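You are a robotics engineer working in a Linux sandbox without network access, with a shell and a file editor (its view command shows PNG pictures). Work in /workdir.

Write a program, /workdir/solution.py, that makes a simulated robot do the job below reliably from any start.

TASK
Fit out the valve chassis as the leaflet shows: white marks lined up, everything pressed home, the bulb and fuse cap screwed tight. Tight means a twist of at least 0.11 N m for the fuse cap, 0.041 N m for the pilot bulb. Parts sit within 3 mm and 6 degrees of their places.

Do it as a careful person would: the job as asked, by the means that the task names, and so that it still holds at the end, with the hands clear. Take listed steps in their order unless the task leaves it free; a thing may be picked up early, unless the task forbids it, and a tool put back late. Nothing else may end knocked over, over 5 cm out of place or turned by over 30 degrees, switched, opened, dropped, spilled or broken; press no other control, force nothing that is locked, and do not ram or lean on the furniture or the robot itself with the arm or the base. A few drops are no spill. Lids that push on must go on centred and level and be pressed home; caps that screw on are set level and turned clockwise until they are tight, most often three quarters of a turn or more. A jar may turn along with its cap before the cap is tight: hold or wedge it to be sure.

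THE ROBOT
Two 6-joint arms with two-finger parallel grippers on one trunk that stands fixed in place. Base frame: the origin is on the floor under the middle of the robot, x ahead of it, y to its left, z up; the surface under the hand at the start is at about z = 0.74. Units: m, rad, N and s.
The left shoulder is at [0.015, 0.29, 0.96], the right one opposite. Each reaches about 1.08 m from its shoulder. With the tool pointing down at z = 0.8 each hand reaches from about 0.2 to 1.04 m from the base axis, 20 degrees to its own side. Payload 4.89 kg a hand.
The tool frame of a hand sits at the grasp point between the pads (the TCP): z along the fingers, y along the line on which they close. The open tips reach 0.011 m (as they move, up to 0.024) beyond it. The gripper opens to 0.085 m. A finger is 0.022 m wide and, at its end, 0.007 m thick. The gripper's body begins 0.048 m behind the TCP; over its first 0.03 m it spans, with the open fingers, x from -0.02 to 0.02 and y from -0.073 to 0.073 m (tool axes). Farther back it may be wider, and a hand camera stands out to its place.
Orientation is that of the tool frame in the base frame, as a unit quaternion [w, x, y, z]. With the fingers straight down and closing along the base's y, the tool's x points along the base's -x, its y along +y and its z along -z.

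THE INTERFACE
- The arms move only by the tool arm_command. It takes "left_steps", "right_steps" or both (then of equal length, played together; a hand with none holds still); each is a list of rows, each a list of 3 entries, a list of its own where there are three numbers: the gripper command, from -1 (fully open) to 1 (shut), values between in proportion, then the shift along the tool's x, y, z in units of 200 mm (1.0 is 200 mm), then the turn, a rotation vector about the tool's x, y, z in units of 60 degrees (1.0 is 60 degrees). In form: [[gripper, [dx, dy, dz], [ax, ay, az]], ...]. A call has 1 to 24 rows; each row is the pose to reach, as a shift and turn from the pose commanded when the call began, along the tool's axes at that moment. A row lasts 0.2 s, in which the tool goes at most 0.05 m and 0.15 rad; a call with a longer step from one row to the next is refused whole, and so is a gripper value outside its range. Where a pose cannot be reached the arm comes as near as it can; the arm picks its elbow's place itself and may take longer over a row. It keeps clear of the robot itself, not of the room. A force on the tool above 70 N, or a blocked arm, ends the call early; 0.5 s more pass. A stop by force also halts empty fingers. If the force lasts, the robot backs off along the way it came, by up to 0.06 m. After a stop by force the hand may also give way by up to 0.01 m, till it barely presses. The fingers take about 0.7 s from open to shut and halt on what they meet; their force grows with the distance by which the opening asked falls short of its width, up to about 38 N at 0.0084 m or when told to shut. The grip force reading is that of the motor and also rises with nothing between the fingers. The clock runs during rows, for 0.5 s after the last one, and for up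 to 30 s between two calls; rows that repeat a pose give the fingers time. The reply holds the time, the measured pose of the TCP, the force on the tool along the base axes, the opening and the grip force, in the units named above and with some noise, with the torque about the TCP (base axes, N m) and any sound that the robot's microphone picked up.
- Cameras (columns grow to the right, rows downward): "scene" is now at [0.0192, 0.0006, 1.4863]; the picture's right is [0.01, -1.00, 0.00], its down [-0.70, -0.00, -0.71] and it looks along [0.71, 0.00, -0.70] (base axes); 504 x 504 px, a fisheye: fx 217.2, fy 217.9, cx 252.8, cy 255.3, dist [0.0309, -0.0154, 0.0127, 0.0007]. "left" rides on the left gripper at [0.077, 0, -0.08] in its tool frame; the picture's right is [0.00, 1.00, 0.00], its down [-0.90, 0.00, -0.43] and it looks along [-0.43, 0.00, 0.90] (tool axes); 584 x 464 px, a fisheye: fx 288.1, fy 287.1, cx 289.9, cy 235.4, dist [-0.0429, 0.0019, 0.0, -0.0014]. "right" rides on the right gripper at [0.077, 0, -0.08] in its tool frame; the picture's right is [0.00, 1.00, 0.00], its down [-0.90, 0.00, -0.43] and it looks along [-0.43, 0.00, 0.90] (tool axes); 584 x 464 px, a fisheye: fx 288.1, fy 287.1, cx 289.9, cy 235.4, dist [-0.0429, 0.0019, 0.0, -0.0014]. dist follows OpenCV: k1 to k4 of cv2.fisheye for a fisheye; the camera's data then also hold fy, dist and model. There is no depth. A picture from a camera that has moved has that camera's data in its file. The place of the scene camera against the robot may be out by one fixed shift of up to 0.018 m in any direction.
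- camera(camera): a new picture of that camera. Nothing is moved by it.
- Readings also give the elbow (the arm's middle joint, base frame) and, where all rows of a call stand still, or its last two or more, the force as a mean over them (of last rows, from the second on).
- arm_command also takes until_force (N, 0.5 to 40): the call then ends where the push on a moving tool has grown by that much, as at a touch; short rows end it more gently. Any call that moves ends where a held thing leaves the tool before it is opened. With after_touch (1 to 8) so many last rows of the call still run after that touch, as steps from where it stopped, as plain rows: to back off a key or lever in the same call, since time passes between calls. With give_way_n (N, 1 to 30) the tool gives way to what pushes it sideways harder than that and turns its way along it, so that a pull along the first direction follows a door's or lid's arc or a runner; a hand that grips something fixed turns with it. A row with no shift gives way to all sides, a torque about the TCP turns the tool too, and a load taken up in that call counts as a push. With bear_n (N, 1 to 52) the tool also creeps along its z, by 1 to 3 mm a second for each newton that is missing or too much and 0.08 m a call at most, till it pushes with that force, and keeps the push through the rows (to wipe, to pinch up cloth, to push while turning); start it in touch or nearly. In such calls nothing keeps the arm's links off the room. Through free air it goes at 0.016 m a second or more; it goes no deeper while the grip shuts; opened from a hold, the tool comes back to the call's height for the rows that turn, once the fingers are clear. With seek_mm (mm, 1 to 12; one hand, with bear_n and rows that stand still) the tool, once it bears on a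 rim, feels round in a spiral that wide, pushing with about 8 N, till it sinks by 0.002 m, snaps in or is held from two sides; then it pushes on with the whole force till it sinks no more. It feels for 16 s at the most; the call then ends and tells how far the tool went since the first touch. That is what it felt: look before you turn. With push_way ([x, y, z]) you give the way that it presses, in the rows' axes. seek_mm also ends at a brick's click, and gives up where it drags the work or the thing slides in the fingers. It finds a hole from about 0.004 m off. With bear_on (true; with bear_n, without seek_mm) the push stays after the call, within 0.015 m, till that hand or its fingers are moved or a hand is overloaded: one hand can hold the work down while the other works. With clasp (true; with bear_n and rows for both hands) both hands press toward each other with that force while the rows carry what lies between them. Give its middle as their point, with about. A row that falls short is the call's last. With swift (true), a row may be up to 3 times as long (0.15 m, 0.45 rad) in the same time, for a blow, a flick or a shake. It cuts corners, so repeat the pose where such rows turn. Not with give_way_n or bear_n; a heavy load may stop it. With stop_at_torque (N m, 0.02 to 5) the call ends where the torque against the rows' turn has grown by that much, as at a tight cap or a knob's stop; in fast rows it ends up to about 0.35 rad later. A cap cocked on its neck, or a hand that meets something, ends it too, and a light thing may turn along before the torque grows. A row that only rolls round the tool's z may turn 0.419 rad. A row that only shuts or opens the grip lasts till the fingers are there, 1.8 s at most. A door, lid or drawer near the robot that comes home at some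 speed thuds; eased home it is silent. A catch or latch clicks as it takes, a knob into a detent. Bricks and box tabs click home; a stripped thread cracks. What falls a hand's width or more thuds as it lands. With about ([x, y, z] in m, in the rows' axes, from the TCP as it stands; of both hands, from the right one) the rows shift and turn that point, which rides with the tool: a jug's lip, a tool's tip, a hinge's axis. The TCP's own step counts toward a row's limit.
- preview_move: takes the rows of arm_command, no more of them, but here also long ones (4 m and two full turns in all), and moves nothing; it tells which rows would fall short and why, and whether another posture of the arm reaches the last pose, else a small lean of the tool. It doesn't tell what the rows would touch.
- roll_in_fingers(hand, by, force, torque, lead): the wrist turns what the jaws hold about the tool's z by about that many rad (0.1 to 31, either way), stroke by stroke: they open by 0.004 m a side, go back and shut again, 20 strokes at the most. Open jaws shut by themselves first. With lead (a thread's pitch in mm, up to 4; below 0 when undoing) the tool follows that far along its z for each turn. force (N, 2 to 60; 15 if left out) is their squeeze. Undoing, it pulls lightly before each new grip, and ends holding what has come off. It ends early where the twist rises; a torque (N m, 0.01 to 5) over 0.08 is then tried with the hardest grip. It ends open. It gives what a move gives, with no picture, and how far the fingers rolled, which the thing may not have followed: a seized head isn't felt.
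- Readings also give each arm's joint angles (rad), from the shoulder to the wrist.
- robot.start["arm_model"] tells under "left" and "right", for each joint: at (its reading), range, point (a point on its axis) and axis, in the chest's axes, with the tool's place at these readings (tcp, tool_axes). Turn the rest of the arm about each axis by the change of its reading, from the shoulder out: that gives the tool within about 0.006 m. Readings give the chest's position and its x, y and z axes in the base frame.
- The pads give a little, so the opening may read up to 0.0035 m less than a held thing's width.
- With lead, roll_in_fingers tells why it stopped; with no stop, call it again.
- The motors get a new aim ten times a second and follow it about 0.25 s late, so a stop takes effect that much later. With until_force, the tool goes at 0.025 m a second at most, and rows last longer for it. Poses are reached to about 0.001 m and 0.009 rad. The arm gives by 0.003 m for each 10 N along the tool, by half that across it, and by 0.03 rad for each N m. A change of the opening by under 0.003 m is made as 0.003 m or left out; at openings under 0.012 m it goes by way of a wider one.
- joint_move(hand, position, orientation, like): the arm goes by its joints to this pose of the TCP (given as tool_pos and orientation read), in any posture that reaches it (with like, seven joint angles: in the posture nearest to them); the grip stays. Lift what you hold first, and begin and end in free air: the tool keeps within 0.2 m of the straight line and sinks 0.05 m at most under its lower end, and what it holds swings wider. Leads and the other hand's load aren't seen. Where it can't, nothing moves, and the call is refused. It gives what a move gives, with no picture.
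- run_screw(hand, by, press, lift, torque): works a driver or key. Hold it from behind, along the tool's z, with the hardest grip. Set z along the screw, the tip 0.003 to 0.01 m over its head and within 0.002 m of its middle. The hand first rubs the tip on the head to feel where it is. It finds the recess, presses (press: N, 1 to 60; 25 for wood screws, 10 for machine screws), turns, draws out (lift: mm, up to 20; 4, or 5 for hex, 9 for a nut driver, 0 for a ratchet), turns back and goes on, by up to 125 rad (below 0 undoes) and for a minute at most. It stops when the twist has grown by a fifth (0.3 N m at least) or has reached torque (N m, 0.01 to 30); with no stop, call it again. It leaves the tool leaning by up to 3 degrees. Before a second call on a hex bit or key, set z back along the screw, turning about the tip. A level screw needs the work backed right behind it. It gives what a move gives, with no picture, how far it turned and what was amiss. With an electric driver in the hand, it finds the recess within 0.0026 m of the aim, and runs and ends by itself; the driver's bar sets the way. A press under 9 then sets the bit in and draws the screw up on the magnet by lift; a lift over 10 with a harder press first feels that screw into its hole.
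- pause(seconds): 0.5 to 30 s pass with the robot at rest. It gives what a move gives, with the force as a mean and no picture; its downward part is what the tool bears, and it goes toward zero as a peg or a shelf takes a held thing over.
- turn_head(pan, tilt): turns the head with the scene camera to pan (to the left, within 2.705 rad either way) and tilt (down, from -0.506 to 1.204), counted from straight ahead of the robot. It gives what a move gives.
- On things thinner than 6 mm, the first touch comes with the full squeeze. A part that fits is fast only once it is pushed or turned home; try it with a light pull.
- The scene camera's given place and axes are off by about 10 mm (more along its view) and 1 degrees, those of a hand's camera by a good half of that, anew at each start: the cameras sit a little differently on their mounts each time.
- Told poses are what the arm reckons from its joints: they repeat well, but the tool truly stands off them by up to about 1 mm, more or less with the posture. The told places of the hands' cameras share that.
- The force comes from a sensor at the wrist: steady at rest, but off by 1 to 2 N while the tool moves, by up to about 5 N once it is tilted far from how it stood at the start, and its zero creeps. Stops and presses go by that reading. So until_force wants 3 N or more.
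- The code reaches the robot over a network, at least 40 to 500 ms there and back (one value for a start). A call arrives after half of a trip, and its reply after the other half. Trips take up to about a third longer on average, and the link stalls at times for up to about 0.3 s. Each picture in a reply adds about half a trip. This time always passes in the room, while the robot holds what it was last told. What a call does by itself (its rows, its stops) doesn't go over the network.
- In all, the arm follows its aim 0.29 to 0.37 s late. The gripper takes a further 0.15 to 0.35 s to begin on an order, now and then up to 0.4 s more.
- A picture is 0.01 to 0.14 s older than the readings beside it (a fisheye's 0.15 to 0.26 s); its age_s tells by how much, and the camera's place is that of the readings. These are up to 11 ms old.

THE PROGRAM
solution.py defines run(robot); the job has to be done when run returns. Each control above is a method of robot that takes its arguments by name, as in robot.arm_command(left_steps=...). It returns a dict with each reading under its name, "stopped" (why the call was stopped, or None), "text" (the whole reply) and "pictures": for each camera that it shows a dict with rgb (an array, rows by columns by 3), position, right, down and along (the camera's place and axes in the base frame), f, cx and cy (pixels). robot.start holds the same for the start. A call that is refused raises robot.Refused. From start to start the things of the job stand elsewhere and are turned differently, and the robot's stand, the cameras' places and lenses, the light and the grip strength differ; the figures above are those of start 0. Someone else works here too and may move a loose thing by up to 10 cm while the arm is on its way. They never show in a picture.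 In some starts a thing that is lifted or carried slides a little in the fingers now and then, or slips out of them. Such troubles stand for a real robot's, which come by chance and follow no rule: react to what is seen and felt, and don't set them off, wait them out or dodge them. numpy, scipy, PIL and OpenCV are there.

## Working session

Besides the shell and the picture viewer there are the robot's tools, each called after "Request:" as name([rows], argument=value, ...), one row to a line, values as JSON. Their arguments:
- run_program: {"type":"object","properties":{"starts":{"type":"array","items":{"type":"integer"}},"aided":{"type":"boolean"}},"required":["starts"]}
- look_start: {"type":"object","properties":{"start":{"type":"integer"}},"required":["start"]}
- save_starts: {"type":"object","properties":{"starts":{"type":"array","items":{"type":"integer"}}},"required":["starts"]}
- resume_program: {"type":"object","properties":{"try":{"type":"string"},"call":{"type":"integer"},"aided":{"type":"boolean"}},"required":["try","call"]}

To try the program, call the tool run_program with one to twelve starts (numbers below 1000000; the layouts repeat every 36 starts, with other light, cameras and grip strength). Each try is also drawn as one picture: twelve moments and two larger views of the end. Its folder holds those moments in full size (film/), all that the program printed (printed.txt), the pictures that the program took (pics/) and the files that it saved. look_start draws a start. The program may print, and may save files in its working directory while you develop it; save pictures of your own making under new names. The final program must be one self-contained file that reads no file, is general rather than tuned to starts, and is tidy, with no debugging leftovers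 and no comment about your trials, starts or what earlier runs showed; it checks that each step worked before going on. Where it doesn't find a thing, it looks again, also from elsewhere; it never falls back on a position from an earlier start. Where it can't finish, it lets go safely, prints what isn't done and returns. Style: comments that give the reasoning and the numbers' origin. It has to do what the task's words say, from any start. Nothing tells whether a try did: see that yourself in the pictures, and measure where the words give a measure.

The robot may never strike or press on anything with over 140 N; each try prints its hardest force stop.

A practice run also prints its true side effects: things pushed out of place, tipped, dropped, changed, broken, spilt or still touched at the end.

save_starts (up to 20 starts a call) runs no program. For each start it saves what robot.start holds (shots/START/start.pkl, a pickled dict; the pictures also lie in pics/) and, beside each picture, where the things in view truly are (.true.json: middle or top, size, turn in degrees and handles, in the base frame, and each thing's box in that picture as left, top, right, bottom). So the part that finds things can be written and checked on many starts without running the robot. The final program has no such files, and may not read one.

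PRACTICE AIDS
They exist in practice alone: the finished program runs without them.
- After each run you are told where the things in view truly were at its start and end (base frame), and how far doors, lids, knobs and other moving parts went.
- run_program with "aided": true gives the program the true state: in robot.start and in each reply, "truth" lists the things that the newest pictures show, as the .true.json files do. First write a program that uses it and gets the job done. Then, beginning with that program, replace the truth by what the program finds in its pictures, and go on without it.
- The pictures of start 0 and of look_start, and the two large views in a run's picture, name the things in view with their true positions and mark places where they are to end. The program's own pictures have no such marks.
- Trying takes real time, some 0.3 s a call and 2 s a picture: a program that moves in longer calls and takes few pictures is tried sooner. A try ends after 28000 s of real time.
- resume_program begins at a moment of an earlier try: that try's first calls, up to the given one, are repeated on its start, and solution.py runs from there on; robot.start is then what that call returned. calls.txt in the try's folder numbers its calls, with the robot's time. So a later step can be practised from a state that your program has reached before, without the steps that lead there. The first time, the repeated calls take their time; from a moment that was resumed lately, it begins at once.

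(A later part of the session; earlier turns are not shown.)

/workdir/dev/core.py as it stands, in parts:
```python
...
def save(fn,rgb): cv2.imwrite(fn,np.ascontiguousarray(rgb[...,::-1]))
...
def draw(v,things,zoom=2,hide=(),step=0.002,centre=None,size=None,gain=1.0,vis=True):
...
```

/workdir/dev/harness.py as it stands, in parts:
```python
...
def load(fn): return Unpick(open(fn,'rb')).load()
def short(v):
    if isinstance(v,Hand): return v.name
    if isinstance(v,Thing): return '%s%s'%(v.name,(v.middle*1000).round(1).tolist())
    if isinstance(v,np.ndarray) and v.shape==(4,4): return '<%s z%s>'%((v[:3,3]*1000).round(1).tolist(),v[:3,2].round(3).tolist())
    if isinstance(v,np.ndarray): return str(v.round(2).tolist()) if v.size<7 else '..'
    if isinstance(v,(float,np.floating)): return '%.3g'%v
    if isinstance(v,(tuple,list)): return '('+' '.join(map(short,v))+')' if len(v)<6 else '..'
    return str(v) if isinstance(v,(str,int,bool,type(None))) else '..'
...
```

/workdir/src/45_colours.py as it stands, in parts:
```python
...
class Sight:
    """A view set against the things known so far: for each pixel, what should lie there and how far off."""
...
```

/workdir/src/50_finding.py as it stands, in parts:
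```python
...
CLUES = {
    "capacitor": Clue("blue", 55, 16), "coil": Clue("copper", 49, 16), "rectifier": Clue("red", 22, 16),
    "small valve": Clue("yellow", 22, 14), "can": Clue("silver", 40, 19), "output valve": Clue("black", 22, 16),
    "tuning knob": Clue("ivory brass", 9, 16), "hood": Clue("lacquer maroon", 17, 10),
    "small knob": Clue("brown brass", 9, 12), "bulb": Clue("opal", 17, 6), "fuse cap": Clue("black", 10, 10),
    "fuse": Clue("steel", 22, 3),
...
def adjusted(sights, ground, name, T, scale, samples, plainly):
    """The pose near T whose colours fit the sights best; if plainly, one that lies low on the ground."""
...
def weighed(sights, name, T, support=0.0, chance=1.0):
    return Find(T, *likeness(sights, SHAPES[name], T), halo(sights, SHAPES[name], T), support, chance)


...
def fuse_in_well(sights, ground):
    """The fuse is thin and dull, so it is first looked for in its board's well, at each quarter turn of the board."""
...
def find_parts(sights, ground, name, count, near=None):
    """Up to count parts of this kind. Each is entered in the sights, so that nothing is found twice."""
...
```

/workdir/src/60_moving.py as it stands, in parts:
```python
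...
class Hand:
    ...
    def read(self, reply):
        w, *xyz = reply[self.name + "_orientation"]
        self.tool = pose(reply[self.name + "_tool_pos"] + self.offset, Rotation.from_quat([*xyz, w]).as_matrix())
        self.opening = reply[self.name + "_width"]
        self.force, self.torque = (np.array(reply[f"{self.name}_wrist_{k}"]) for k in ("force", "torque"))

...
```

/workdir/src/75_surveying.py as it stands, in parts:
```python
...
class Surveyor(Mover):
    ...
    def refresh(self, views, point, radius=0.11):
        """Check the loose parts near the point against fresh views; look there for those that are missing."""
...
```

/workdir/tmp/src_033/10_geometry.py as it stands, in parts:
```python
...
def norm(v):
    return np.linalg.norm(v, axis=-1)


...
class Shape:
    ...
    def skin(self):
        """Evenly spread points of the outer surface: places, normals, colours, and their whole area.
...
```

```bash
cd /workdir && cat dev/harness.py dev/regress.py dev/core.py dev/stub.py dev/sub.py; ls runs/034_start53/rec | head -20; ls runs/034_start53/rec | grep find_missing | head
```

```text
"""Dev: wraps src with logging. log.txt = calls, rec/*.pkl = recorded arguments of perception functions."""
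import sys, os, time, pickle, traceback, io
sys.path.insert(0,'/workdir/dev')
import core
from core import *
LOG=None; T0=time.time(); N=[0]; CELL=[None]; PICS={}
def log(*a):
    global LOG
    LOG=LOG or open('log.txt','w',buffering=1); print(*a,file=LOG)
def say(*a):
    log('!!',*a); print(*a)
    e=sys.exc_info()[1]
    if e is not None and not isinstance(e,Trouble): log(traceback.format_exc()); print('UNEXPECTED',type(e))
def brief(r,hs):
    o=''
    for h in hs:
        if h+'_tool_pos' in r: o+=' %s p%s F%s M%s w%.1f g%.0f'%(h[0],(np.array(r[h+'_tool_pos'])*1000).round(1).tolist(),np.round(r[h+'_wrist_force'],1).tolist(),np.round(r[h+'_wrist_torque'],3).tolist(),r[h+'_width']*1000,r[h+'_grip_force'])
    x=[l for l in r['text'].split('\n') if not l.startswith(('time','left_','right_','chest','head pan','stopped in')) and 'joints allow' not in l and l.strip()]
    return o+(' STOP '+r['stopped'][:110] if r.get('stopped') else '')+(' '+str(x)[:260] if x else '')
class Proxy:
    def __init__(s,robot): s.r=robot; s.start=robot.start; s.Refused=robot.Refused; s.truth={}; s.t=0
    def __getattr__(s,name):
        f=getattr(s.r,name)
        def g(**k):
            r=f(**k); N[0]+=1; s.t=r.get('time',s.t)
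            if name=='camera':
                log(N[0],'camera',k['camera']); s.seen=r.get('truth')
                for x in s.seen or []: s.truth[x['name'],tuple(x['centre'])]=x
                p=r['pictures'][k['camera']]; PICS[id(p['rgb'])]=N[0]
            else:
                hs=[h for h in SIDE if h+'_steps' in k or k.get('hand')==h] or list(SIDE)
                log(N[0],'t%.1f'%s.t,len(k.get(hs[0]+'_steps',[])),{a:b for a,b in k.items() if not a.endswith('_steps')} or '',brief(r,hs))
            return r
        return g
class Pick(pickle.Pickler):
    def persistent_id(s,o):
        if isinstance(o,Proxy): return ('robot',)
        if isinstance(o,Shape):
            for n,v in SHAPES.items():
                if v is o: return ('shape',n)
            return ('solids',o.solids)
        if isinstance(o,np.ndarray) and o.dtype==np.uint8 and o.ndim==3: return ('jpg',cv2.imencode('.jpg',o,[cv2.IMWRITE_JPEG_QUALITY,97,cv2.IMWRITE_JPEG_SAMPLING_FACTOR,cv2.IMWRITE_JPEG_SAMPLING_FACTOR_444])[1].tobytes())
class Unpick(pickle.Unpickler):
    def persistent_load(s,p):
        return None if p[0]=='robot' else SHAPES[p[1]] if p[0]=='shape' else Shape(*p[1]) if p[0]=='solids' else cv2.imdecode(np.frombuffer(p[1],np.uint8),1)
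def dump(tag,o):
    os.makedirs('rec',exist_ok=True)
    with open('rec/%04d_%s.pkl'%(N[0],tag),'wb') as f: Pick(f).dump(o)
def load(fn): return Unpick(open(fn,'rb')).load()
def short(v):
    if isinstance(v,Hand): return v.name
    if isinstance(v,Thing): return '%s%s'%(v.name,(v.middle*1000).round(1).tolist())
    if isinstance(v,np.ndarray) and v.shape==(4,4): return '<%s z%s>'%((v[:3,3]*1000).round(1).tolist(),v[:3,2].round(3).tolist())
    if isinstance(v,np.ndarray): return str(v.round(2).tolist()) if v.size<7 else '..'
    if isinstance(v,(float,np.floating)): return '%.3g'%v
    if isinstance(v,(tuple,list)): return '('+' '.join(map(short,v))+')' if len(v)<6 else '..'
    return str(v) if isinstance(v,(str,int,bool,type(None))) else '..'
def watch(owner,name,record=False):
    f=getattr(owner,name)
    def g(*a,**k):
        t=time.process_time()
        if record: dump(name,(a,k,getattr(CELL[0].robot,'seen',None)))
        try: r=f(*a,**k)
        except Trouble as e: log('#',name,'TROUBLE',e); raise
        log('#',name,' '.join(short(x) for x in a if isinstance(x,(Hand,Thing,str))),'->',short(r),'cpu %.1f'%(time.process_time()-t)); return r
    setattr(owner,name,g)
def instrument():
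    for n in ('grip_in','calibrate','hole_contrast'): watch(core,n,True)
    for n in ('mark_in','fitted_upright'): watch(core,n)
    for n in ('refresh','located'): watch(Job,n,True)
    for n in ('survey','pick_up','plan_pick','hand_over','make_ready','bring_over','enter','push','put_in','straddle','unscrew','screw_tight','press_top','lay_down','plan_shove','shove','search','look_over','check_chassis'): watch(Job,n)
    f=Job.find_missing
    def fm(s,sights,near=None):
        if near is None: dump('find_missing',(s,[x.view for x in sights]))
        n=len(s.loose); f(s,sights,near)
        if s.loose[n:]: log('# found',*[short(p) for p in s.loose[n:]])
    Job.find_missing=fm
    foot=Fitter.foot
    def ft(hand): r=foot(hand); log('# foot %.1f'%r); return r
    Fitter.foot=staticmethod(ft)
    rec=Job.recover
    def rc(s): dump('state',s); rec(s)
    Job.recover=rc
    fit=Job.fit
    def ff(s,name,at): log('## FIT',name,at,'t',s.robot.t,'N',N[0]); fit(s,name,at)
    Job.fit=ff
    core.print=say
def begin(robot,state=None):
    instrument(); p=Proxy(robot)
    if state:
        c=load(state); c.misses=getattr(c,'misses',[]); c.robot=p; N[0]=int(os.path.basename(state)[:4])
    else: c=Job(p)
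    CELL[0]=c; return c
def dev_run(robot,state=None,first=None,last=19):
    c=begin(robot,state)
    try:
        if not state: c.survey()
        for step in JOB[len(c.fitted) if first is None else first:last]: c.fit(*step)
    except (Trouble,robot.Refused) as e: say('STOPPED',len(c.fitted),e)
    dump('state',c); c.stand_clear()
    for e in (-0.08,0.08): dump('final',(c.look_at({c.hands[1]:place(c.chassis.T,np.array([[e,-0.05,0.08]]))[0]},0.2),c.things))
    c.travel({})
def start_number(): return int(os.getcwd().split('start')[-1])
def quick(robot,virtual=0):
    """stored survey of this start; the first `virtual` steps count as fitted obstacles"""
    c=begin(robot,'/workdir/tmp/st/%04d.pkl'%start_number()); N[0]=0; c.doubtful=[]; c.snapped=False; c.halt=None; c.note(robot.start)
    for h in c.hands: h.aim,h.asked,h.way_out=h.tool,FULL_OPENING,None
    for name,at in JOB[:virtual]: p=Thing(name,SHAPES[name],c.seat_of(name,at)); c.things.append(p); c.fitted.append(p)
    return c
"""regress.py layouts: find all parts again in the survey's views, compare with the stored state"""
import sys,glob; sys.path.insert(0,'/workdir/dev')
from harness import *
for k in map(int,sys.argv[1:]):
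    f=sorted(glob.glob('runs/022_start%d/rec/*find_missing.pkl'%k)+glob.glob('runs/023_start%d/rec/*find_missing.pkl'%k)+glob.glob('runs/015_start%d/rec/*find_missing.pkl'%k),key=lambda f:(-int(f[5:8]),f))[0]
    c0,views=load(f); c=load('tmp/st/%04d.pkl'%k); old=list(c.loose); t=time.time()
    for p in old: c.forget(p)
    c.find_missing([Sight(v,c.things) for v in views]); o=[]
    for p in old:
        q=min((q for q in c.loose if q.name==p.name),key=lambda q:norm(q.middle-p.middle),default=None)
        if q is None: o.append('MISSING '+short(p))
        elif norm(q.middle-p.middle)>0.003 or 8*DEG<angle_between(q.T[:3,2],p.T[:3,2])<(172 if KINDS[p.name].hole else 181)*DEG: o.append('%s d%.0f a%.0f'%(short(q),norm(q.middle-p.middle)/MM,angle_between(q.T[:3,2],p.T[:3,2])/DEG))
    print(k,len(c.loose),o,'%.0fs'%(time.time()-t),flush=True)
"""Dev: load src/*.py into this namespace, plus drawing helpers."""
import glob as _g, pickle, json, time, sys
for _f in sorted(_g.glob('/workdir/src/[0-9]*.py')): exec(compile(open(_f).read(),_f,'exec'))
np.set_printoptions(suppress=True,linewidth=200,precision=3)
def wrap(angle): return (angle + np.pi) % (2 * np.pi) - np.pi
def save(fn,rgb): cv2.imwrite(fn,np.ascontiguousarray(rgb[...,::-1]))
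def tile(ims,n):
    ims=list(ims)
    while len(ims)%n: ims.append(ims[0]*0)
    return np.vstack([np.hstack(ims[i:i+n]) for i in range(0,len(ims),n)])
MOUNT0=pose([0.077,0,-0.08],np.array([[0,1,0],[-0.9025,0,-0.4307],[-0.4307,0,0.9025]]).T); MOUNT0[:3,:3]=turn(turn_of(MOUNT0))
CAL0={'left':np.array([-0.0047,0.0004,0.0029,-0.0112,0.002,0.0024]),'right':np.array([0.0077,0.003,-0.011,0.0008,0.0045,0.0075])}
def mount(x): return pose(MOUNT0[:3,3]+x[:3],turn(x[3:6])@MOUNT0[:3,:3])
def oldview(p,x=np.zeros(6)):
    h=p['hand']; body=[Thing('hand',gripper(p['w'][k]),p['T'][k]) for k in SIDE]
    v=View(p,h,p['T'][h],mount(x),body); v.p=p; return v
def draw(v,things,zoom=2,hide=(),step=0.002,centre=None,size=None,gain=1.0,vis=True):
    im=np.clip(cv2.resize(v.rgb,None,fx=zoom,fy=zoom,interpolation=cv2.INTER_CUBIC).astype(float)*gain,0,255).astype(np.uint8)
    for t in things:
        eye=(inv(t.T)@v.camera)[:3,3]; P=place(t.T,np.vstack([s.outline(eye,step)[0] for s in t.shape.solids]))
        if vis: P=P[unhidden(v.camera[:3,3],P,things,hide)]
        uv=np.rint((v.pixels(place(inv(v.camera),P))+0.5)*zoom-0.5).astype(int)
        ok=(uv>=0).all(1)&(uv[:,0]<im.shape[1])&(uv[:,1]<im.shape[0]); im[uv[ok,1],uv[ok,0]]=(0,255,0)
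    if centre is not None:
        c=(v.pixels(place(inv(v.camera),np.array([centre])))[0]*zoom).astype(int); w,h=size
        im=np.pad(im,((h,h),(w,w),(0,0))); c=np.clip(c,0,[im.shape[1]-2*w,im.shape[0]-2*h]); im=im[c[1]+h-h//2:c[1]+2*h-h//2,c[0]+w-w//2:c[0]+2*w-w//2]
    return im
X0=np.array([-5.217,0.912,3.809,-7.931,3.313,1.719,6.843,2.866,-11.157,0.536,7.803,6.857])*1e-3
def view0(p): return oldview(p,X0[:6] if p['hand']=='left' else X0[6:])
def plane(v,o,ex,ey,w,h,res,tick=0.01):
    a,b=np.meshgrid((np.arange(w)-w/2)*res,(np.arange(h)-h/2)*res); P=np.asarray(o)+a[...,None]*ex+b[...,None]*ey
    im=v.sample(v.pixels((P-v.camera[:3,3])@v.camera[:3,:3])).astype(np.uint8)
    for k in range(-60,61):
        x=int(w/2+k*tick/res); y=int(h/2+k*tick/res); n=10 if k%5==0 else 4
        if 0<=x<w: im[:n,x]=im[-n:,x]=im[h//2-n//2:h//2+n//2,x]=(255,255,0)
        if 0<=y<h: im[y,:n]=im[y,-n:]=im[y,w//2-n//2:w//2+n//2]=(255,255,0)
    return im
import sys; sys.path.insert(0,'/workdir/dev')
from harness import *
def run(robot): dev_run(robot)
def sub(f,a,b):
    f=f if '/' in f else [x for x in __import__('glob').glob('/workdir/src/'+f+'*.py')][0]
    s=open(f).read(); assert s.count(a)==1,(f,s.count(a),a[:80]); open(f,'w').write(s.replace(a,b))
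def span(f,a,b,new):
    """replace from a up to (not including) b"""
    f=f if '/' in f else [x for x in __import__('glob').glob('/workdir/src/'+f+'*.py')][0]
    s=open(f).read(); i=s.index(a); j=s.index(b,i+1) if b else len(s); open(f,'w').write(s[:i]+new+s[j:])
0016_calibrate.pkl
0029_calibrate.pkl
0050_find_missing.pkl
0050_state.pkl
0052_refresh.pkl
0055_located.pkl
0055_refresh.pkl
0070_grip_in.pkl
0085_grip_in.pkl
0108_state.pkl
0110_refresh.pkl
0113_located.pkl
0113_refresh.pkl
0129_grip_in.pkl
0144_grip_in.pkl
0180_state.pkl
0182_refresh.pkl
0184_located.pkl
0184_refresh.pkl
0200_grip_in.pkl
0050_find_missing.pkl
0892_find_missing.pkl
```

```bash
cd /workdir && cat dev/vlog.py; python3 dev/vlog.py 034_start53 | head -80; df -h /workdir | tail -1
```

```text
"""vlog.py RUNS: one line per part: hands, supports, feet of pecks, snap, excess"""
import sys,re
for run in sys.argv[1:]:
    o=[]
    for l in open('runs/%s/log.txt'%run):
        w=l.split()
        if l.startswith('## FIT'): o.append('\n%s N%s '%(' '.join(w[2:-6])[:9],w[-1]))
        elif l.startswith('# foot'): o.append(w[2]+' ')
        elif l.startswith('# grip_in'): o.append('g%s '%re.search(r'([\d.]+)\) cpu',l)[1][1:4])
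        elif l.startswith('# mark_in') and 'None' in l: o.append('nomark ')
        elif l.startswith('# fitted_upright') and o: o.append('c%s '%re.search(r'([\d.]+)\) cpu',l)[1][1:4])
        elif l.startswith('# hand_over') and 'TROUBLE' not in l: o.append('>'+w[4][0].upper()+' ')
        elif l.startswith('# pick_up') and 'TROUBLE' not in l: o.append(w[-3][0].upper()+' ')
        elif l.startswith('# press_top') and 'TROUBLE' not in l: o.append('x%.1f '%float(w[-3]))
        elif l.startswith('# hole'): o.append('h%.1f '%float(w[-3]))
        elif 'fingers rolled' in l: o.append('rT'['torque asked' in l])
        elif 'heard' in l: o.append('['+re.search(r"heard: ([^']*)",l)[1][:14]+'] ')
        elif l.startswith("!! ") and ": " in l: o.append("!"+l.split(": ",1)[1][:26].strip()+'! ')
    print(run,''.join(o))
034_start53 
rectifier N50 L g.59 >R g.64 c.84 45.6 45.6 45.6 [snap] x-0.5 
capacitor N108 R g.58 nomark >L g.61 c.87 50.6 47.1 47.1 [snap] x-0.6 
output va N180 L g.56 >R g.72 c.85 45.7 45.7 45.7 [snap] x-0.5 
output va N238 L g.58 >R g.73 c.80 45.7 45.7 45.7 [snap] x-0.6 
small val N296 L g.61 nomark >R g.69 c.77 46.0 46.0 46.0 [snap] x-0.4 
small val N354 L g.63 nomark >R g.68 c.85 45.5 45.5 45.5 [snap] x-0.2 
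small val N412 L g.64 >R g.64 c.79 45.3 45.3 45.3 [snap] x-0.1 
coil N473 !the coil isn't where it wa! L g.52 >R g.69 c.85 46.8 46.8 46.8 [snap] x-0.4 
coil N536 L g.5 >R g.68 c.82 46.5 46.5 46.5 [snap] x-0.3 
can N596 R g.70 h-0.3 >L g.80 c.77 41.0 41.0 41.0 [snap] x-0.8 
can N657 R g.70 h0.3 >L g.81 c.86 40.8 40.8 40.8 [snap] x-0.6 
can N716 L g.65 h-0.2 >R g.76 c.83 40.0 40.0 40.0 [snap] x-0.4 
bulb N772 R !a bulb had to be shifted f! R g.74 >L g.54 c.74 54.5 54.5 53.2 53.2 rrrrrrTTx-0.9 
fuse N867 !the fuse isn't where it wa! !the fuse isn't where it wa! !no fuse was known to lie w! L g.73 c.78 39.5 39.5 39.5 x-0.8 
hood N926 R g.50 h1.6 >L g.62 >R g.55 c.70 45.2 45.2 45.2 [snap] x-0.4 
fuse cap N999 L g.69 h1.7 >R g.59 >L g.54 c.69 61.3 61.3 56.7 56.7 rrrrrrTTx-0.9 
small kno N1095 R g.63 h1.0 c.66 52.8 46.7 46.7 [snap] x-0.3 
small kno N1145 R g.62 h1.0 c.78 44.5 44.5 44.5 [snap] x-0.4 
tuning kn N1190 R g.72 h1.8 c.65 53.5 47.6 47.6 [snap] x-0.4 
/dev/vda        252G   11G   71G  14% /
```

```bash
cd /workdir && grep -n "^# found" runs/034_start53/log.txt | cut -c1-900; sed -n '/## FIT bulb/,/## FIT hood/p' runs/034_start53/log.txt | grep '^[#!]' | cut -c1-220
```

```text
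55:# found capacitor[897.0, 74.0, 756.2] coil[575.6, 268.8, 755.9] coil[880.9, 362.9, 756.2] rectifier[973.9, 236.9, 758.4] small valve[571.6, 399.0, 754.0] small valve[569.5, 50.1, 754.1] small valve[885.3, 164.5, 754.0] can[765.4, -246.6, 774.6] can[530.4, -122.7, 758.7] can[523.2, -194.6, 758.8] output valve[816.6, 502.6, 755.4] output valve[875.5, 229.5, 755.4] tuning knob[843.5, -296.8, 748.8] hood[870.3, -86.5, 750.5] small knob[813.4, -399.7, 748.9] small knob[663.0, -417.1, 748.8] bulb[928.3, -71.9, 746.0] fuse cap[541.4, -327.4, 749.9] fuse[607.0, -247.8, 759.9]
653:# found coil[552.3, 343.0, 756.2]
919:# found fuse[645.8, -98.7, 803.8]
1102:# found bulb[827.0, -198.0, 746.0]
1206:# found fuse[666.6, 28.4, 796.3]
1214:# found fuse[811.4, 150.0, 829.1]
1242:# found tuning knob[843.4, -297.1, 748.7] hood[870.2, -86.7, 750.5] small knob[813.5, -400.1, 748.8] small knob[663.2, -417.7, 748.5] fuse cap[541.5, -327.6, 749.9] fuse[607.0, -248.5, 760.0]
## FIT bulb (-68, -66) t 1432.0 N 772
# plan_pick bulb[928.3, -71.9, 746.0] -> None cpu 0.1
# plan_pick bulb[928.3, -71.9, 746.0] -> (2.29 right <[-22.3, -2.9, 7.0] z[0.991, 0.131, -0.0]> 0.03) cpu 0.4
# plan_pick bulb[928.3, -71.9, 746.0] -> (2.29 right <[-22.3, -2.9, 7.0] z[0.991, 0.131, -0.0]> 0.03) cpu 0.4
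# refresh  -> None cpu 0.1
# plan_pick bulb[929.1, -72.7, 746.0] -> (2.26 right <[-22.3, -2.9, 7.0] z[0.991, 0.131, -0.0]> 0.03) cpu 0.3
# refresh  -> None cpu 0.1
# located bulb[929.4, -72.4, 746.0] -> <[916.5, -66.9, 746.0] z[0.918, -0.397, -0.0]> cpu 0.2
# pick_up bulb[928.9, -72.2, 746.0] -> right cpu 1.3
# lay_down right -> None cpu 0.1
!! bulb: a bulb had to be shifted first
# found bulb[827.0, -198.0, 746.0]
# refresh  -> None cpu 1.5
# look_over  -> None cpu 1.6
# plan_pick bulb[827.0, -198.0, 746.0] -> (2.56 right <[-20.5, 0.0, -3.0] z[1.0, -0.0, -0.0]> 0.026) cpu 0.2
# plan_pick bulb[827.0, -198.0, 746.0] -> (2.56 right <[-20.5, 0.0, -3.0] z[1.0, -0.0, -0.0]> 0.026) cpu 0.2
# refresh  -> None cpu 0.1
# plan_pick bulb[827.2, -197.7, 746.0] -> (2.52 right <[-20.5, 0.0, -3.0] z[1.0, -0.0, -0.0]> 0.026) cpu 0.2
# refresh  -> None cpu 0.1
# located bulb[827.3, -198.0, 746.0] -> <[820.6, -209.8, 746.0] z[0.495, 0.869, -0.0]> cpu 0.2
# pick_up bulb[827.3, -198.1, 746.0] -> right cpu 0.8
# grip_in bulb -> (<[2.7, -0.2, 22.0] z[1.0, -0.001, -0.023]> 0.744) cpu 0.6
# hand_over right -> left cpu 0.1
# grip_in bulb -> (<[-0.6, -0.1, 39.3] z[0.03, -0.0, -1.0]> 0.549) cpu 0.5
# make_ready right -> (left 5.24) cpu 8.2
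# fitted_upright chassis[732.7, 30.0, 787.2] -> (<[732.8, 29.9, 739.9] z[0.0, 0.0, 1.0]> 0.748) cpu 0.1
# bring_over left -> <[667.1, 98.3, 826.5] z[-0.021, -0.021, -1.0]> cpu 0.2
# foot 54.5
# foot 54.5
# foot 53.2
# foot 53.2
# enter left -> None cpu 0.0
# put_in left -> None cpu 0.3
# straddle bulb[666.7, 97.9, 800.8] -> (left 1.8 <[666.7, 97.9, 824.8] z[-0.0, -0.0, -1.0]>) cpu 0.1
# screw_tight bulb[666.7, 97.9, 800.8] -> None cpu 0.2
# press_top bulb[666.7, 97.9, 800.8] -> -0.852 cpu 0.3
## FIT fuse (-128, -66) t 1691.2 N 867
# plan_pick fuse[645.8, -98.7, 803.8] -> (1.44 right <[-12.5, 0.0, -2.2] z[0.866, -0.0, 0.5]> 0.024) cpu 0.5
# plan_pick fuse[645.8, -98.7, 803.8] -> (1.45 right <[-10.2, 0.0, -5.2] z[0.707, -0.0, 0.707]> 0.024) cpu 0.4
# found fuse[666.6, 28.4, 796.3]
# refresh  -> None cpu 0.2
# pick_up TROUBLE the fuse isn't where it was seen
!! fuse: the fuse isn't where it was seen
# plan_pick fuse[666.6, 28.4, 796.3] -> (0.945 right <[0.0, 0.0, 49.4] z[0.0, 0.0, -1.0]> 0.024) cpu 0.6
# plan_pick fuse[666.6, 28.4, 796.3] -> (0.94 right <[0.0, 0.0, 49.4] z[0.0, 0.0, -1.0]> 0.024) cpu 0.7
# found fuse[811.4, 150.0, 829.1]
# refresh  -> None cpu 0.3
# pick_up TROUBLE the fuse isn't where it was seen
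!! fuse: the fuse isn't where it was seen
# plan_pick fuse[811.4, 150.0, 829.1] -> None cpu 0.7
# plan_pick fuse[811.4, 150.0, 829.1] -> None cpu 2.0
# plan_shove fuse[811.4, 150.0, 829.1] -> None cpu 5.1
# found tuning knob[843.4, -297.1, 748.7] hood[870.2, -86.7, 750.5] small knob[813.5, -400.1, 748.8] small knob[663.2, -417.7, 748.5] fuse cap[541.5, -327.6, 749.9] fuse[607.0, -248.5, 760.0]
# search  -> None cpu 6.7
!! fuse: no fuse was known to lie where a hand can take it
# plan_pick fuse[607.0, -248.5, 760.0] -> (0.554 left <[0.0, 0.0, 49.4] z[0.0, 0.0, -1.0]> 0.024) cpu 0.2
# plan_pick fuse[607.0, -248.5, 760.0] -> (0.554 left <[0.0, 0.0, 49.4] z[0.0, 0.0, -1.0]> 0.024) cpu 0.2
# refresh  -> None cpu 0.1
# plan_pick fuse[605.8, -248.0, 760.0] -> (0.544 left <[0.0, 0.0, 49.4] z[0.0, 0.0, -1.0]> 0.024) cpu 0.2
# refresh  -> None cpu 0.1
# located fuse[605.8, -248.0, 760.0] -> <[606.7, -247.8, 743.9] z[0.0, 0.0, 1.0]> cpu 0.2
# pick_up fuse[606.7, -247.8, 759.9] -> left cpu 0.9
# grip_in fuse -> (<[-0.1, -0.1, 50.0] z[0.005, 0.001, -1.0]> 0.732) cpu 0.5
# make_ready left -> (left 3.93) cpu 4.2
# fitted_upright chassis[732.7, 30.0, 787.2] -> (<[732.8, 29.8, 740.0] z[0.0, 0.0, 1.0]> 0.786) cpu 0.1
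# bring_over left -> <[666.7, 157.7, 830.0] z[0.005, 0.002, -1.0]> cpu 0.5
# foot 39.5
# foot 39.5
# enter left -> None cpu 0.0
# foot 39.5
# push left -> None cpu 0.0
# put_in left -> None cpu 0.6
# press_top fuse[666.6, 157.9, 796.0] -> -0.752 cpu 0.3
## FIT hood (-68, -66) t 1803.8 N 926
```

```bash
cd /workdir && export OMP_NUM_THREADS=1 OPENBLAS_NUM_THREADS=1 && cat > tmp/t53.py <<'E'
import sys; sys.path.insert(0,'/workdir/dev')
from harness import *
c,views=load('runs/034_start53/rec/0050_find_missing.pkl')
sights=[Sight(v,c.things) for v in views]
for name in CLUES:
    if name=='fuse':
        print('well',fuse_in_well(sights,c.ground))
    f=find_parts(sights,c.ground,name,c.wanted[name]); c.things+=f
    print(name,[short(p)+str(p.T[:3,2].round(2)) for p in f])
E
python3 tmp/t53.py
```

```text
capacitor ['capacitor[897.0, 74.0, 756.2][ 0.98 -0.19  0.04]']
coil ['coil[575.7, 268.9, 755.8][-0.57 -0.82 -0.03]', 'coil[880.8, 362.8, 756.3][-0.39 -0.92  0.03]']
rectifier ['rectifier[974.0, 236.9, 758.2][-0.13  0.99  0.09]']
small valve ['small valve[571.6, 399.0, 754.0][-0.31 -0.95 -0.  ]', 'small valve[569.5, 50.1, 754.0][ 0.66  0.75 -0.03]', 'small valve[885.5, 164.5, 754.3][ 0.98 -0.19  0.  ]']
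can ['can[530.5, -122.7, 758.7][ 0.85 -0.53 -0.  ]', 'can[765.3, -246.6, 774.6][-1.    0.07  0.  ]', 'can[523.3, -194.6, 758.8][-0.76  0.65 -0.  ]']
output valve ['output valve[816.6, 502.5, 755.5][-0.99  0.14  0.  ]', 'output valve[875.5, 229.4, 755.5][-0.09 -1.    0.01]']
tuning knob ['tuning knob[843.4, -296.8, 748.8][ 0. -0.  1.]']
hood ['hood[870.3, -86.5, 750.5][ 0.43 -0.9   0.  ]']
small knob ['small knob[813.5, -399.8, 748.3][-0.  0.  1.]', 'small knob[663.0, -417.1, 748.8][-0. -0.  1.]']
bulb ['bulb[928.3, -72.0, 746.0][ 0.92 -0.39 -0.  ]']
fuse cap ['fuse cap[541.4, -327.4, 749.9][ 0.66 -0.75 -0.  ]']
well Find(T=array([[ 1.   , -0.008,  0.   ,  0.607],
       [ 0.008,  1.   ,  0.   , -0.248],
       [-0.   , -0.   ,  1.   ,  0.744],
       [ 0.   ,  0.   ,  0.   ,  1.   ]]), like=1.6989236210390328, pixels=323.2837703914959, around=np.float64(-2.305290215730497), support=np.float64(0.6193181818181819), chance=1.0)
fuse ['fuse[606.8, -247.9, 760.0][0. 0. 1.]']
```

```bash
cd /workdir && sed -n 910,930p runs/034_start53/log.txt | cut -c1-200; ls runs/034_start53/rec | grep refresh | sed -n 18,30p
```

```text
# plan_pick can[530.4, -122.7, 758.7] -> (1.38 right <[-15.4, -4.1, 37.0] z[0.966, 0.259, -0.0]> 0.056) cpu 1.7
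# plan_pick can[523.2, -194.6, 758.8] -> (1.18 right <[-12.9, 0.0, 32.0] z[1.0, -0.0, -0.0]> 0.056) cpu 0.3
# plan_pick can[523.2, -194.6, 758.8] -> (1.18 right <[-12.9, 0.0, 32.0] z[1.0, -0.0, -0.0]> 0.056) cpu 0.3
658 t1213.9 16   l p[478.4, 499.3, 1020.1] F[0.0, -0.9, -0.4] M[0.13, -0.01, -0.01] w0.0 g32 r p[575.8, -190.5, 836.4] F[1.6, -0.5, -0.8] M[0.1, 0.21, 0.07] w85.3 g0
659 camera right
# refresh  -> None cpu 0.1
# plan_pick can[521.7, -194.4, 759.0] -> (1.1 right <[-12.9, 0.0, 42.0] z[1.0, -0.0, -0.0]> 0.056) cpu 0.3
660 t1217.7 12   l p[479.7, 499.8, 1020.2] F[0.1, -0.7, -0.5] M[0.1, 0.02, 0.0] w0.0 g32 r p[520.2, -193.9, 841.9] F[0.1, -0.3, -0.1] M[0.05, 0.01, -0.01] w56.4 g0
661 camera right
# found fuse[645.8, -98.7, 803.8]
# refresh  -> None cpu 0.5
# located can[520.5, -193.8, 759.0] -> <[553.3, -220.3, 758.7] z[-0.767, 0.642, 0.0]> cpu 0.2
662 t1219.6 1   r p[521.5, -193.2, 811.3] F[0.4, -0.3, 0.4] M[0.07, 0.05, -0.01] w56.4 g0
663 t1222.0 5 {'until_force': 6}  r p[521.1, -192.8, 771.7] F[0.3, 0.0, 0.7] M[0.02, 0.05, 0.01] w56.4 g0
664 t1223.4 1   r p[521.1, -192.8, 771.8] F[-0.2, -0.1, 0.8] M[0.03, -0.03, 0.01] w41.2 g0
665 t1225.1 1   r p[521.1, -192.8, 771.8] F[-0.1, 0.0, 0.6] M[0.02, 0.0, 0.02] w38.4 g0
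666 t1226.5 1   r p[521.1, -192.8, 771.9] F[0.3, -0.3, 0.9] M[0.06, 0.03, 0.01] w36.3 g40
667 t1227.7 2   r p[521.7, -192.8, 783.5] F[-0.1, 0.0, -0.2] M[0.02, 0.0, -0.01] w36.3 g40
668 t1229.1 3   r p[521.4, -193.0, 841.8] F[-0.1, -0.7, -0.5] M[0.11, -0.01, -0.01] w36.3 g40
# pick_up can[522.2, -194.3, 758.7] -> right cpu 1.5
669 t1235.7 24   l p[681.0, 256.2, 858.0] F[1.1, 0.6, -0.3] M[-0.04, 0.12, 0.03] w85.3 g0 r p[610.1, 235.8, 885.2] F[-3.7, 0.8, 1.1] M[-0.12, -0.06, -0.19] w36.3 g39
0538_refresh.pkl
0540_refresh.pkl
0598_refresh.pkl
0600_refresh.pkl
0659_refresh.pkl
0661_refresh.pkl
0718_refresh.pkl
0720_refresh.pkl
0774_refresh.pkl
0777_refresh.pkl
0793_refresh.pkl
0795_refresh.pkl
0797_refresh.pkl
```

```bash
cd /workdir && export OMP_NUM_THREADS=1 OPENBLAS_NUM_THREADS=1 && cat > tmp/t53.py <<'E'
import sys; sys.path.insert(0,'/workdir/dev')
from harness import *
for fn in ('0659','0661'):
    a,k,seen=load('runs/034_start53/rec/%s_refresh.pkl'%fn)
    c,views,point=a[:3]
    part=[p for p in c.loose if p.name=='fuse'][0]
    print(short(part),norm(part.middle-point))
    sights=[Sight(v,[t for t in c.things if t is not part]) for v in views]
    print(weighed(sights,'fuse',part.T)[1:],0.12 * part.shape.skin[3] * (290 / 0.2) ** 2)
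    for i in range(3): print(weighed(sights, part.name, adjusted(sights, c.ground, part.name, part.T, 0.5, 600, True))[1:])
v=views[0]
save('tmp/a.png',np.hstack([v.rgb,draw(v,[part],4,centre=part.middle,size=(300,464))]))
E
python3 tmp/t53.py
```

```text
fuse[607.0, -247.8, 759.9] 0.09920372909247245
(1.5003467204397976, 218.5025890302437, np.float64(-2.4999999999998184), 0.0, 1.0) 172.51536846170495
(1.529279064766694, 218.08944558762062, np.float64(-2.4999999999998175), 0.0, 1.0)
(1.517992769023421, 218.58033703109223, np.float64(-2.4982926745045866), 0.0, 1.0)
(1.5243133382872607, 218.06986100015493, np.float64(-2.499999999999818), 0.0, 1.0)
fuse[607.7, -247.6, 759.9] 0.10103384896125772
(1.0913128582927196, 139.3283766949895, np.float64(-2.499999999999417), 0.0, 1.0) 172.51536846170495
(1.242217106736878, 140.0843893379757, np.float64(-2.499999999999427), 0.0, 1.0)
(1.2534605866433766, 140.11140936528543, np.float64(-2.4999999999994267), 0.0, 1.0)
(1.2334826356129427, 139.63127728174214, np.float64(-2.499999999999427), 0.0, 1.0)
```

View /workdir/tmp/a.png

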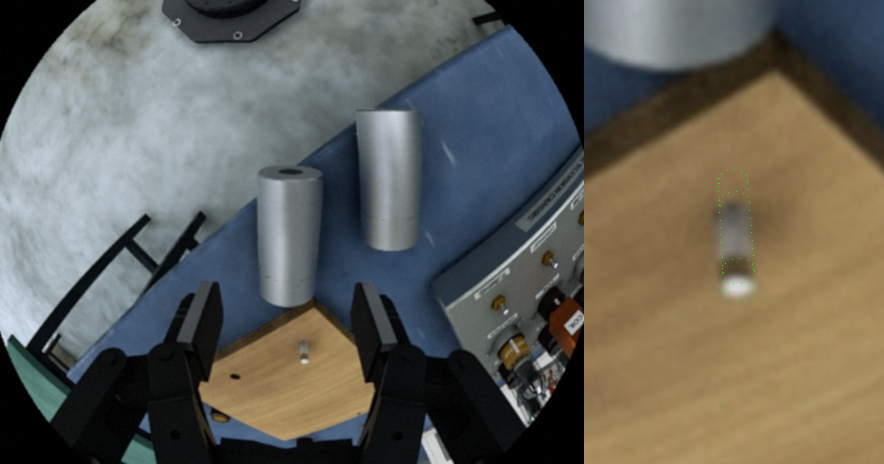

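```bash
cd /workdir && export OMP_NUM_THREADS=1 OPENBLAS_NUM_THREADS=1 && cat > tmp/t53.py <<'E'
import sys; sys.path.insert(0,'/workdir/dev')
from harness import *
import core
w0=core.weighed
def w(s,n,T,*a):
    r=w0(s,n,T,*a); print('   ',n,short(T),short(tuple(r[1:]))); return r
core.weighed=w
for i in range(2):
    a,k,seen=load('runs/034_start53/rec/0661_refresh.pkl')
    c,views,point=a[:3]
    print([short(p) for p in c.loose])
    c.refresh(views,point)
    print([short(p) for p in c.loose])
E
python3 tmp/t53.py
```

```text
['can[530.6, -122.6, 759.0]', 'can[521.7, -194.4, 759.0]', 'tuning knob[843.8, -296.5, 748.8]', 'hood[870.3, -86.5, 750.5]', 'small knob[813.4, -399.7, 748.9]', 'small knob[663.0, -417.1, 748.8]', 'bulb[928.3, -71.9, 746.0]', 'fuse cap[541.4, -327.4, 749.9]', 'fuse[607.7, -247.6, 759.9]']
    fuse <[607.7, -247.6, 743.9] z[-0.0, 0.0, 1.0]> (1.03 139 -2.5 0 1)
    can <[566.0, -142.4, 759.0] z[-0.873, 0.488, -0.0]> (1.89 8.17e+03 -2.47 0 1)
    can <[563.7, -143.2, 759.0] z[-0.855, 0.519, 0.0]> (1.93 8.11e+03 -2.48 0 1)
    can <[553.1, -220.2, 759.0] z[-0.773, 0.635, -0.0]> (1.96 7.65e+03 -2.17 0 1)
    can <[552.0, -220.6, 759.0] z[-0.759, 0.651, -0.0]> (1.97 7.61e+03 -2.19 0 1)
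['can[529.1, -122.2, 759.0]', 'can[521.2, -194.1, 759.0]', 'tuning knob[843.8, -296.5, 748.8]', 'hood[870.3, -86.5, 750.5]', 'small knob[813.4, -399.7, 748.9]', 'small knob[663.0, -417.1, 748.8]', 'bulb[928.3, -71.9, 746.0]', 'fuse cap[541.4, -327.4, 749.9]', 'fuse[607.7, -247.6, 759.9]']
['can[530.6, -122.6, 759.0]', 'can[521.7, -194.4, 759.0]', 'tuning knob[843.8, -296.5, 748.8]', 'hood[870.3, -86.5, 750.5]', 'small knob[813.4, -399.7, 748.9]', 'small knob[663.0, -417.1, 748.8]', 'bulb[928.3, -71.9, 746.0]', 'fuse cap[541.4, -327.4, 749.9]', 'fuse[607.7, -247.6, 759.9]']
    fuse <[607.7, -247.6, 743.9] z[-0.0, 0.0, 1.0]> (1.03 139 -2.5 0 1)
    can <[566.0, -142.4, 759.0] z[-0.873, 0.488, -0.0]> (1.89 8.17e+03 -2.47 0 1)
    can <[565.2, -142.4, 759.0] z[-0.867, 0.498, 0.0]> (1.92 8.17e+03 -2.48 0 1)
    can <[553.1, -220.2, 759.0] z[-0.773, 0.635, -0.0]> (1.96 7.65e+03 -2.17 0 1)
    can <[552.0, -220.4, 759.0] z[-0.762, 0.648, -0.0]> (1.97 7.61e+03 -2.18 0 1)
['can[530.1, -122.2, 759.0]', 'can[521.1, -194.1, 759.0]', 'tuning knob[843.8, -296.5, 748.8]', 'hood[870.3, -86.5, 750.5]', 'small knob[813.4, -399.7, 748.9]', 'small knob[663.0, -417.1, 748.8]', 'bulb[928.3, -71.9, 746.0]', 'fuse cap[541.4, -327.4, 749.9]', 'fuse[607.7, -247.6, 759.9]']
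```

```bash
cd /workdir && python3 - <<'E'
import glob,re
rows=[]
for f in sorted(glob.glob('runs/03[04]_*/log.txt')+glob.glob('runs/02[3-9]_*/log.txt')):
    L=open(f).read().split('\n')
    for i,l in enumerate(L):
        if l.startswith('# press_top'):
            j=i-1; seg=[]
            while not L[j].startswith(('# put_in','# screw_tight','## FIT','!!')): seg.append(L[j]); j-=1
            seg=seg[::-1]
            if any(s.startswith('# push') for s in seg):
                F=[re.findall(r'F\[[^\]]*, ([-\d.]+)\]',s) for s in seg if s[:1].isdigit()]
                rows.append((f[5:18],l.split()[2][:8],[x[0] for x in F if len(x)==1]))
for r in rows[-25:]: print(r)
print(len(rows))
E
```

```text
('023_start14/l', 'can[637.', ['-0.4', '0.6', '4.0', '6.0', '8.0', '11.9', '13.3', '17.5', '19.4', '21.1', '25.0', '26.8', '29.4', '1.1', '-0.3'])
('023_start14/l', 'tuning', ['0.0', '1.7', '3.7', '7.9', '10.0', '13.8', '16.1', '19.6', '21.9', '26.1', '28.1', '31.9', '32.2', '2.2', '0.4'])
('023_start3/lo', 'can[803.', ['-0.2', '1.0', '4.0', '5.6', '7.3', '10.7', '12.6', '15.8', '17.6', '19.2', '22.3', '24.1', '27.5', '29.0', '31.8', '1.4', '-0.3'])
('023_start9/lo', 'coil[782', ['0.6', '1.2', '4.6', '6.5', '10.1', '11.9', '15.6', '17.9', '19.4', '23.0', '24.7', '28.5', '30.2', '26.3', '0.9', '-0.4'])
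('023_start9/lo', 'can[782.', ['0.2', '1.5', '4.5', '6.5', '8.3', '11.8', '13.7', '17.1', '18.6', '22.4', '24.1', '26.0', '28.3', '2.0', '-0.4'])
('024_start1/lo', 'can[832.', ['-0.7', '1.3', '4.0', '5.8', '7.7', '11.0', '13.1', '16.7', '18.3', '20.1', '24.0', '25.0', '28.4', '1.9', '0.3'])
('024_start10/l', 'tuning', ['-1.3', '0.5', '4.3', '6.5', '8.2', '12.2', '14.7', '18.9', '21.1', '25.6', '26.9', '28.7', '1.8', '-1.1'])
('024_start2/lo', 'can[783.', ['0.4', '0.9', '3.0', '6.8', '8.4', '12.1', '13.3', '15.2', '18.3', '19.7', '22.5', '24.3', '27.6', '2.3', '0.2'])
('024_start6/lo', 'can[780.', ['-1.2', '0.1', '3.0', '5.0', '7.0', '10.4', '12.3', '14.0', '16.5', '1.2', '-0.4'])
('024_start6/lo', 'can[715.', ['-0.6', '-0.2', '3.1', '4.8', '6.5', '9.8', '11.5', '15.0', '16.6', '20.1', '22.0', '23.5', '27.1', '28.5', '31.1', '0.9', '-1.6'])
('024_start7/lo', 'can[733.', ['-0.3', '0.8', '2.7', '6.5', '8.4', '12.2', '13.8', '17.6', '19.5', '22.8', '24.6', '26.7', '29.9', '31.8', '33.7', '3.9', '0.5'])
('024_start7/lo', 'can[732.', ['-0.4', '0.5', '3.9', '5.9', '8.0', '11.9', '13.9', '17.8', '19.6', '22.0', '25.7', '28.0', '30.2', '1.5', '-0.6'])
('024_start7/lo', 'small', ['0.0', '1.2', '4.8', '7.1', '9.6', '13.5', '15.5', '19.7', '22.2', '26.3', '28.1', '2.0', '0.0'])
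('028_start5/lo', 'coil[733', ['0.0', '0.8', '2.8', '6.5', '10.0', '11.3', '13.1', '16.5', '18.0', '20.8', '23.6', '24.9', '21.5', '1.5', '-0.3'])
('034_start41/l', 'coil[732', ['0.3', '0.6', '4.5', '6.2', '8.4', '12.2', '13.8', '17.4', '19.5', '23.1', '24.6', '28.3', '30.4', '33.6', '35.8', '32.6', '2.0', '0.1'])
('034_start41/l', 'can[732.', ['-0.5', '1.0', '2.5', '6.2', '7.9', '12.3', '13.8', '17.6', '18.8', '20.5', '24.3', '25.4', '29.5', '30.3', '32.7', '3.2', '-0.1'])
('034_start41/l', 'tuning', ['0.4', '2.2', '5.6', '7.8', '9.6', '13.9', '15.7', '19.6', '21.5', '25.7', '27.8', '31.3', '31.8', '1.2', '0.1'])
('034_start42/l', 'can[747.', ['-0.2', '1.2', '3.3', '6.6', '8.5', '12.0', '14.1', '15.4', '19.0', '20.7', '24.1', '25.6', '28.6', '1.5', '-0.1'])
('034_start42/l', 'hood[701', ['-0.3', '1.9', '4.0', '7.8', '9.0', '13.2', '14.8', '16.4', '20.5', '21.7', '25.4', '27.0', '28.9', '2.4', '-0.1'])
('034_start42/l', 'tuning', ['-0.5', '1.8', '3.7', '8.0', '10.0', '14.5', '16.1', '20.6', '23.0', '26.9', '28.6', '32.9', '35.1', '35.1', '1.8', '0.1'])
('034_start51/l', 'coil[733', ['0.1', '2.1', '4.0', '7.7', '9.4', '13.4', '15.2', '18.4', '20.8', '23.9', '25.8', '29.0', '24.8', '2.5', '0.8'])
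('034_start51/l', 'hood[667', ['-1.3', '0.0', '4.0', '6.0', '8.1', '12.2', '13.4', '17.1', '19.6', '21.3', '24.3', '26.3', '2.0', '-0.8'])
('034_start55/l', 'can[759.', ['0.2', '1.3', '4.2', '5.9', '7.3', '11.1', '12.6', '16.5', '18.4', '21.6', '24.3', '25.3', '27.5', '1.7', '0.0'])
('034_start55/l', 'small', ['-1.1', '0.1', '2.0', '5.6', '7.6', '11.3', '13.4', '17.3', '19.4', '23.2', '24.9', '27.3', '2.6', '-1.5'])
('034_start55/l', 'tuning', ['-1.3', '0.1', '2.2', '6.4', '8.7', '12.4', '14.5', '18.7', '21.2', '25.3', '27.3', '31.1', '31.8', '0.6', '-0.4'])
28
```

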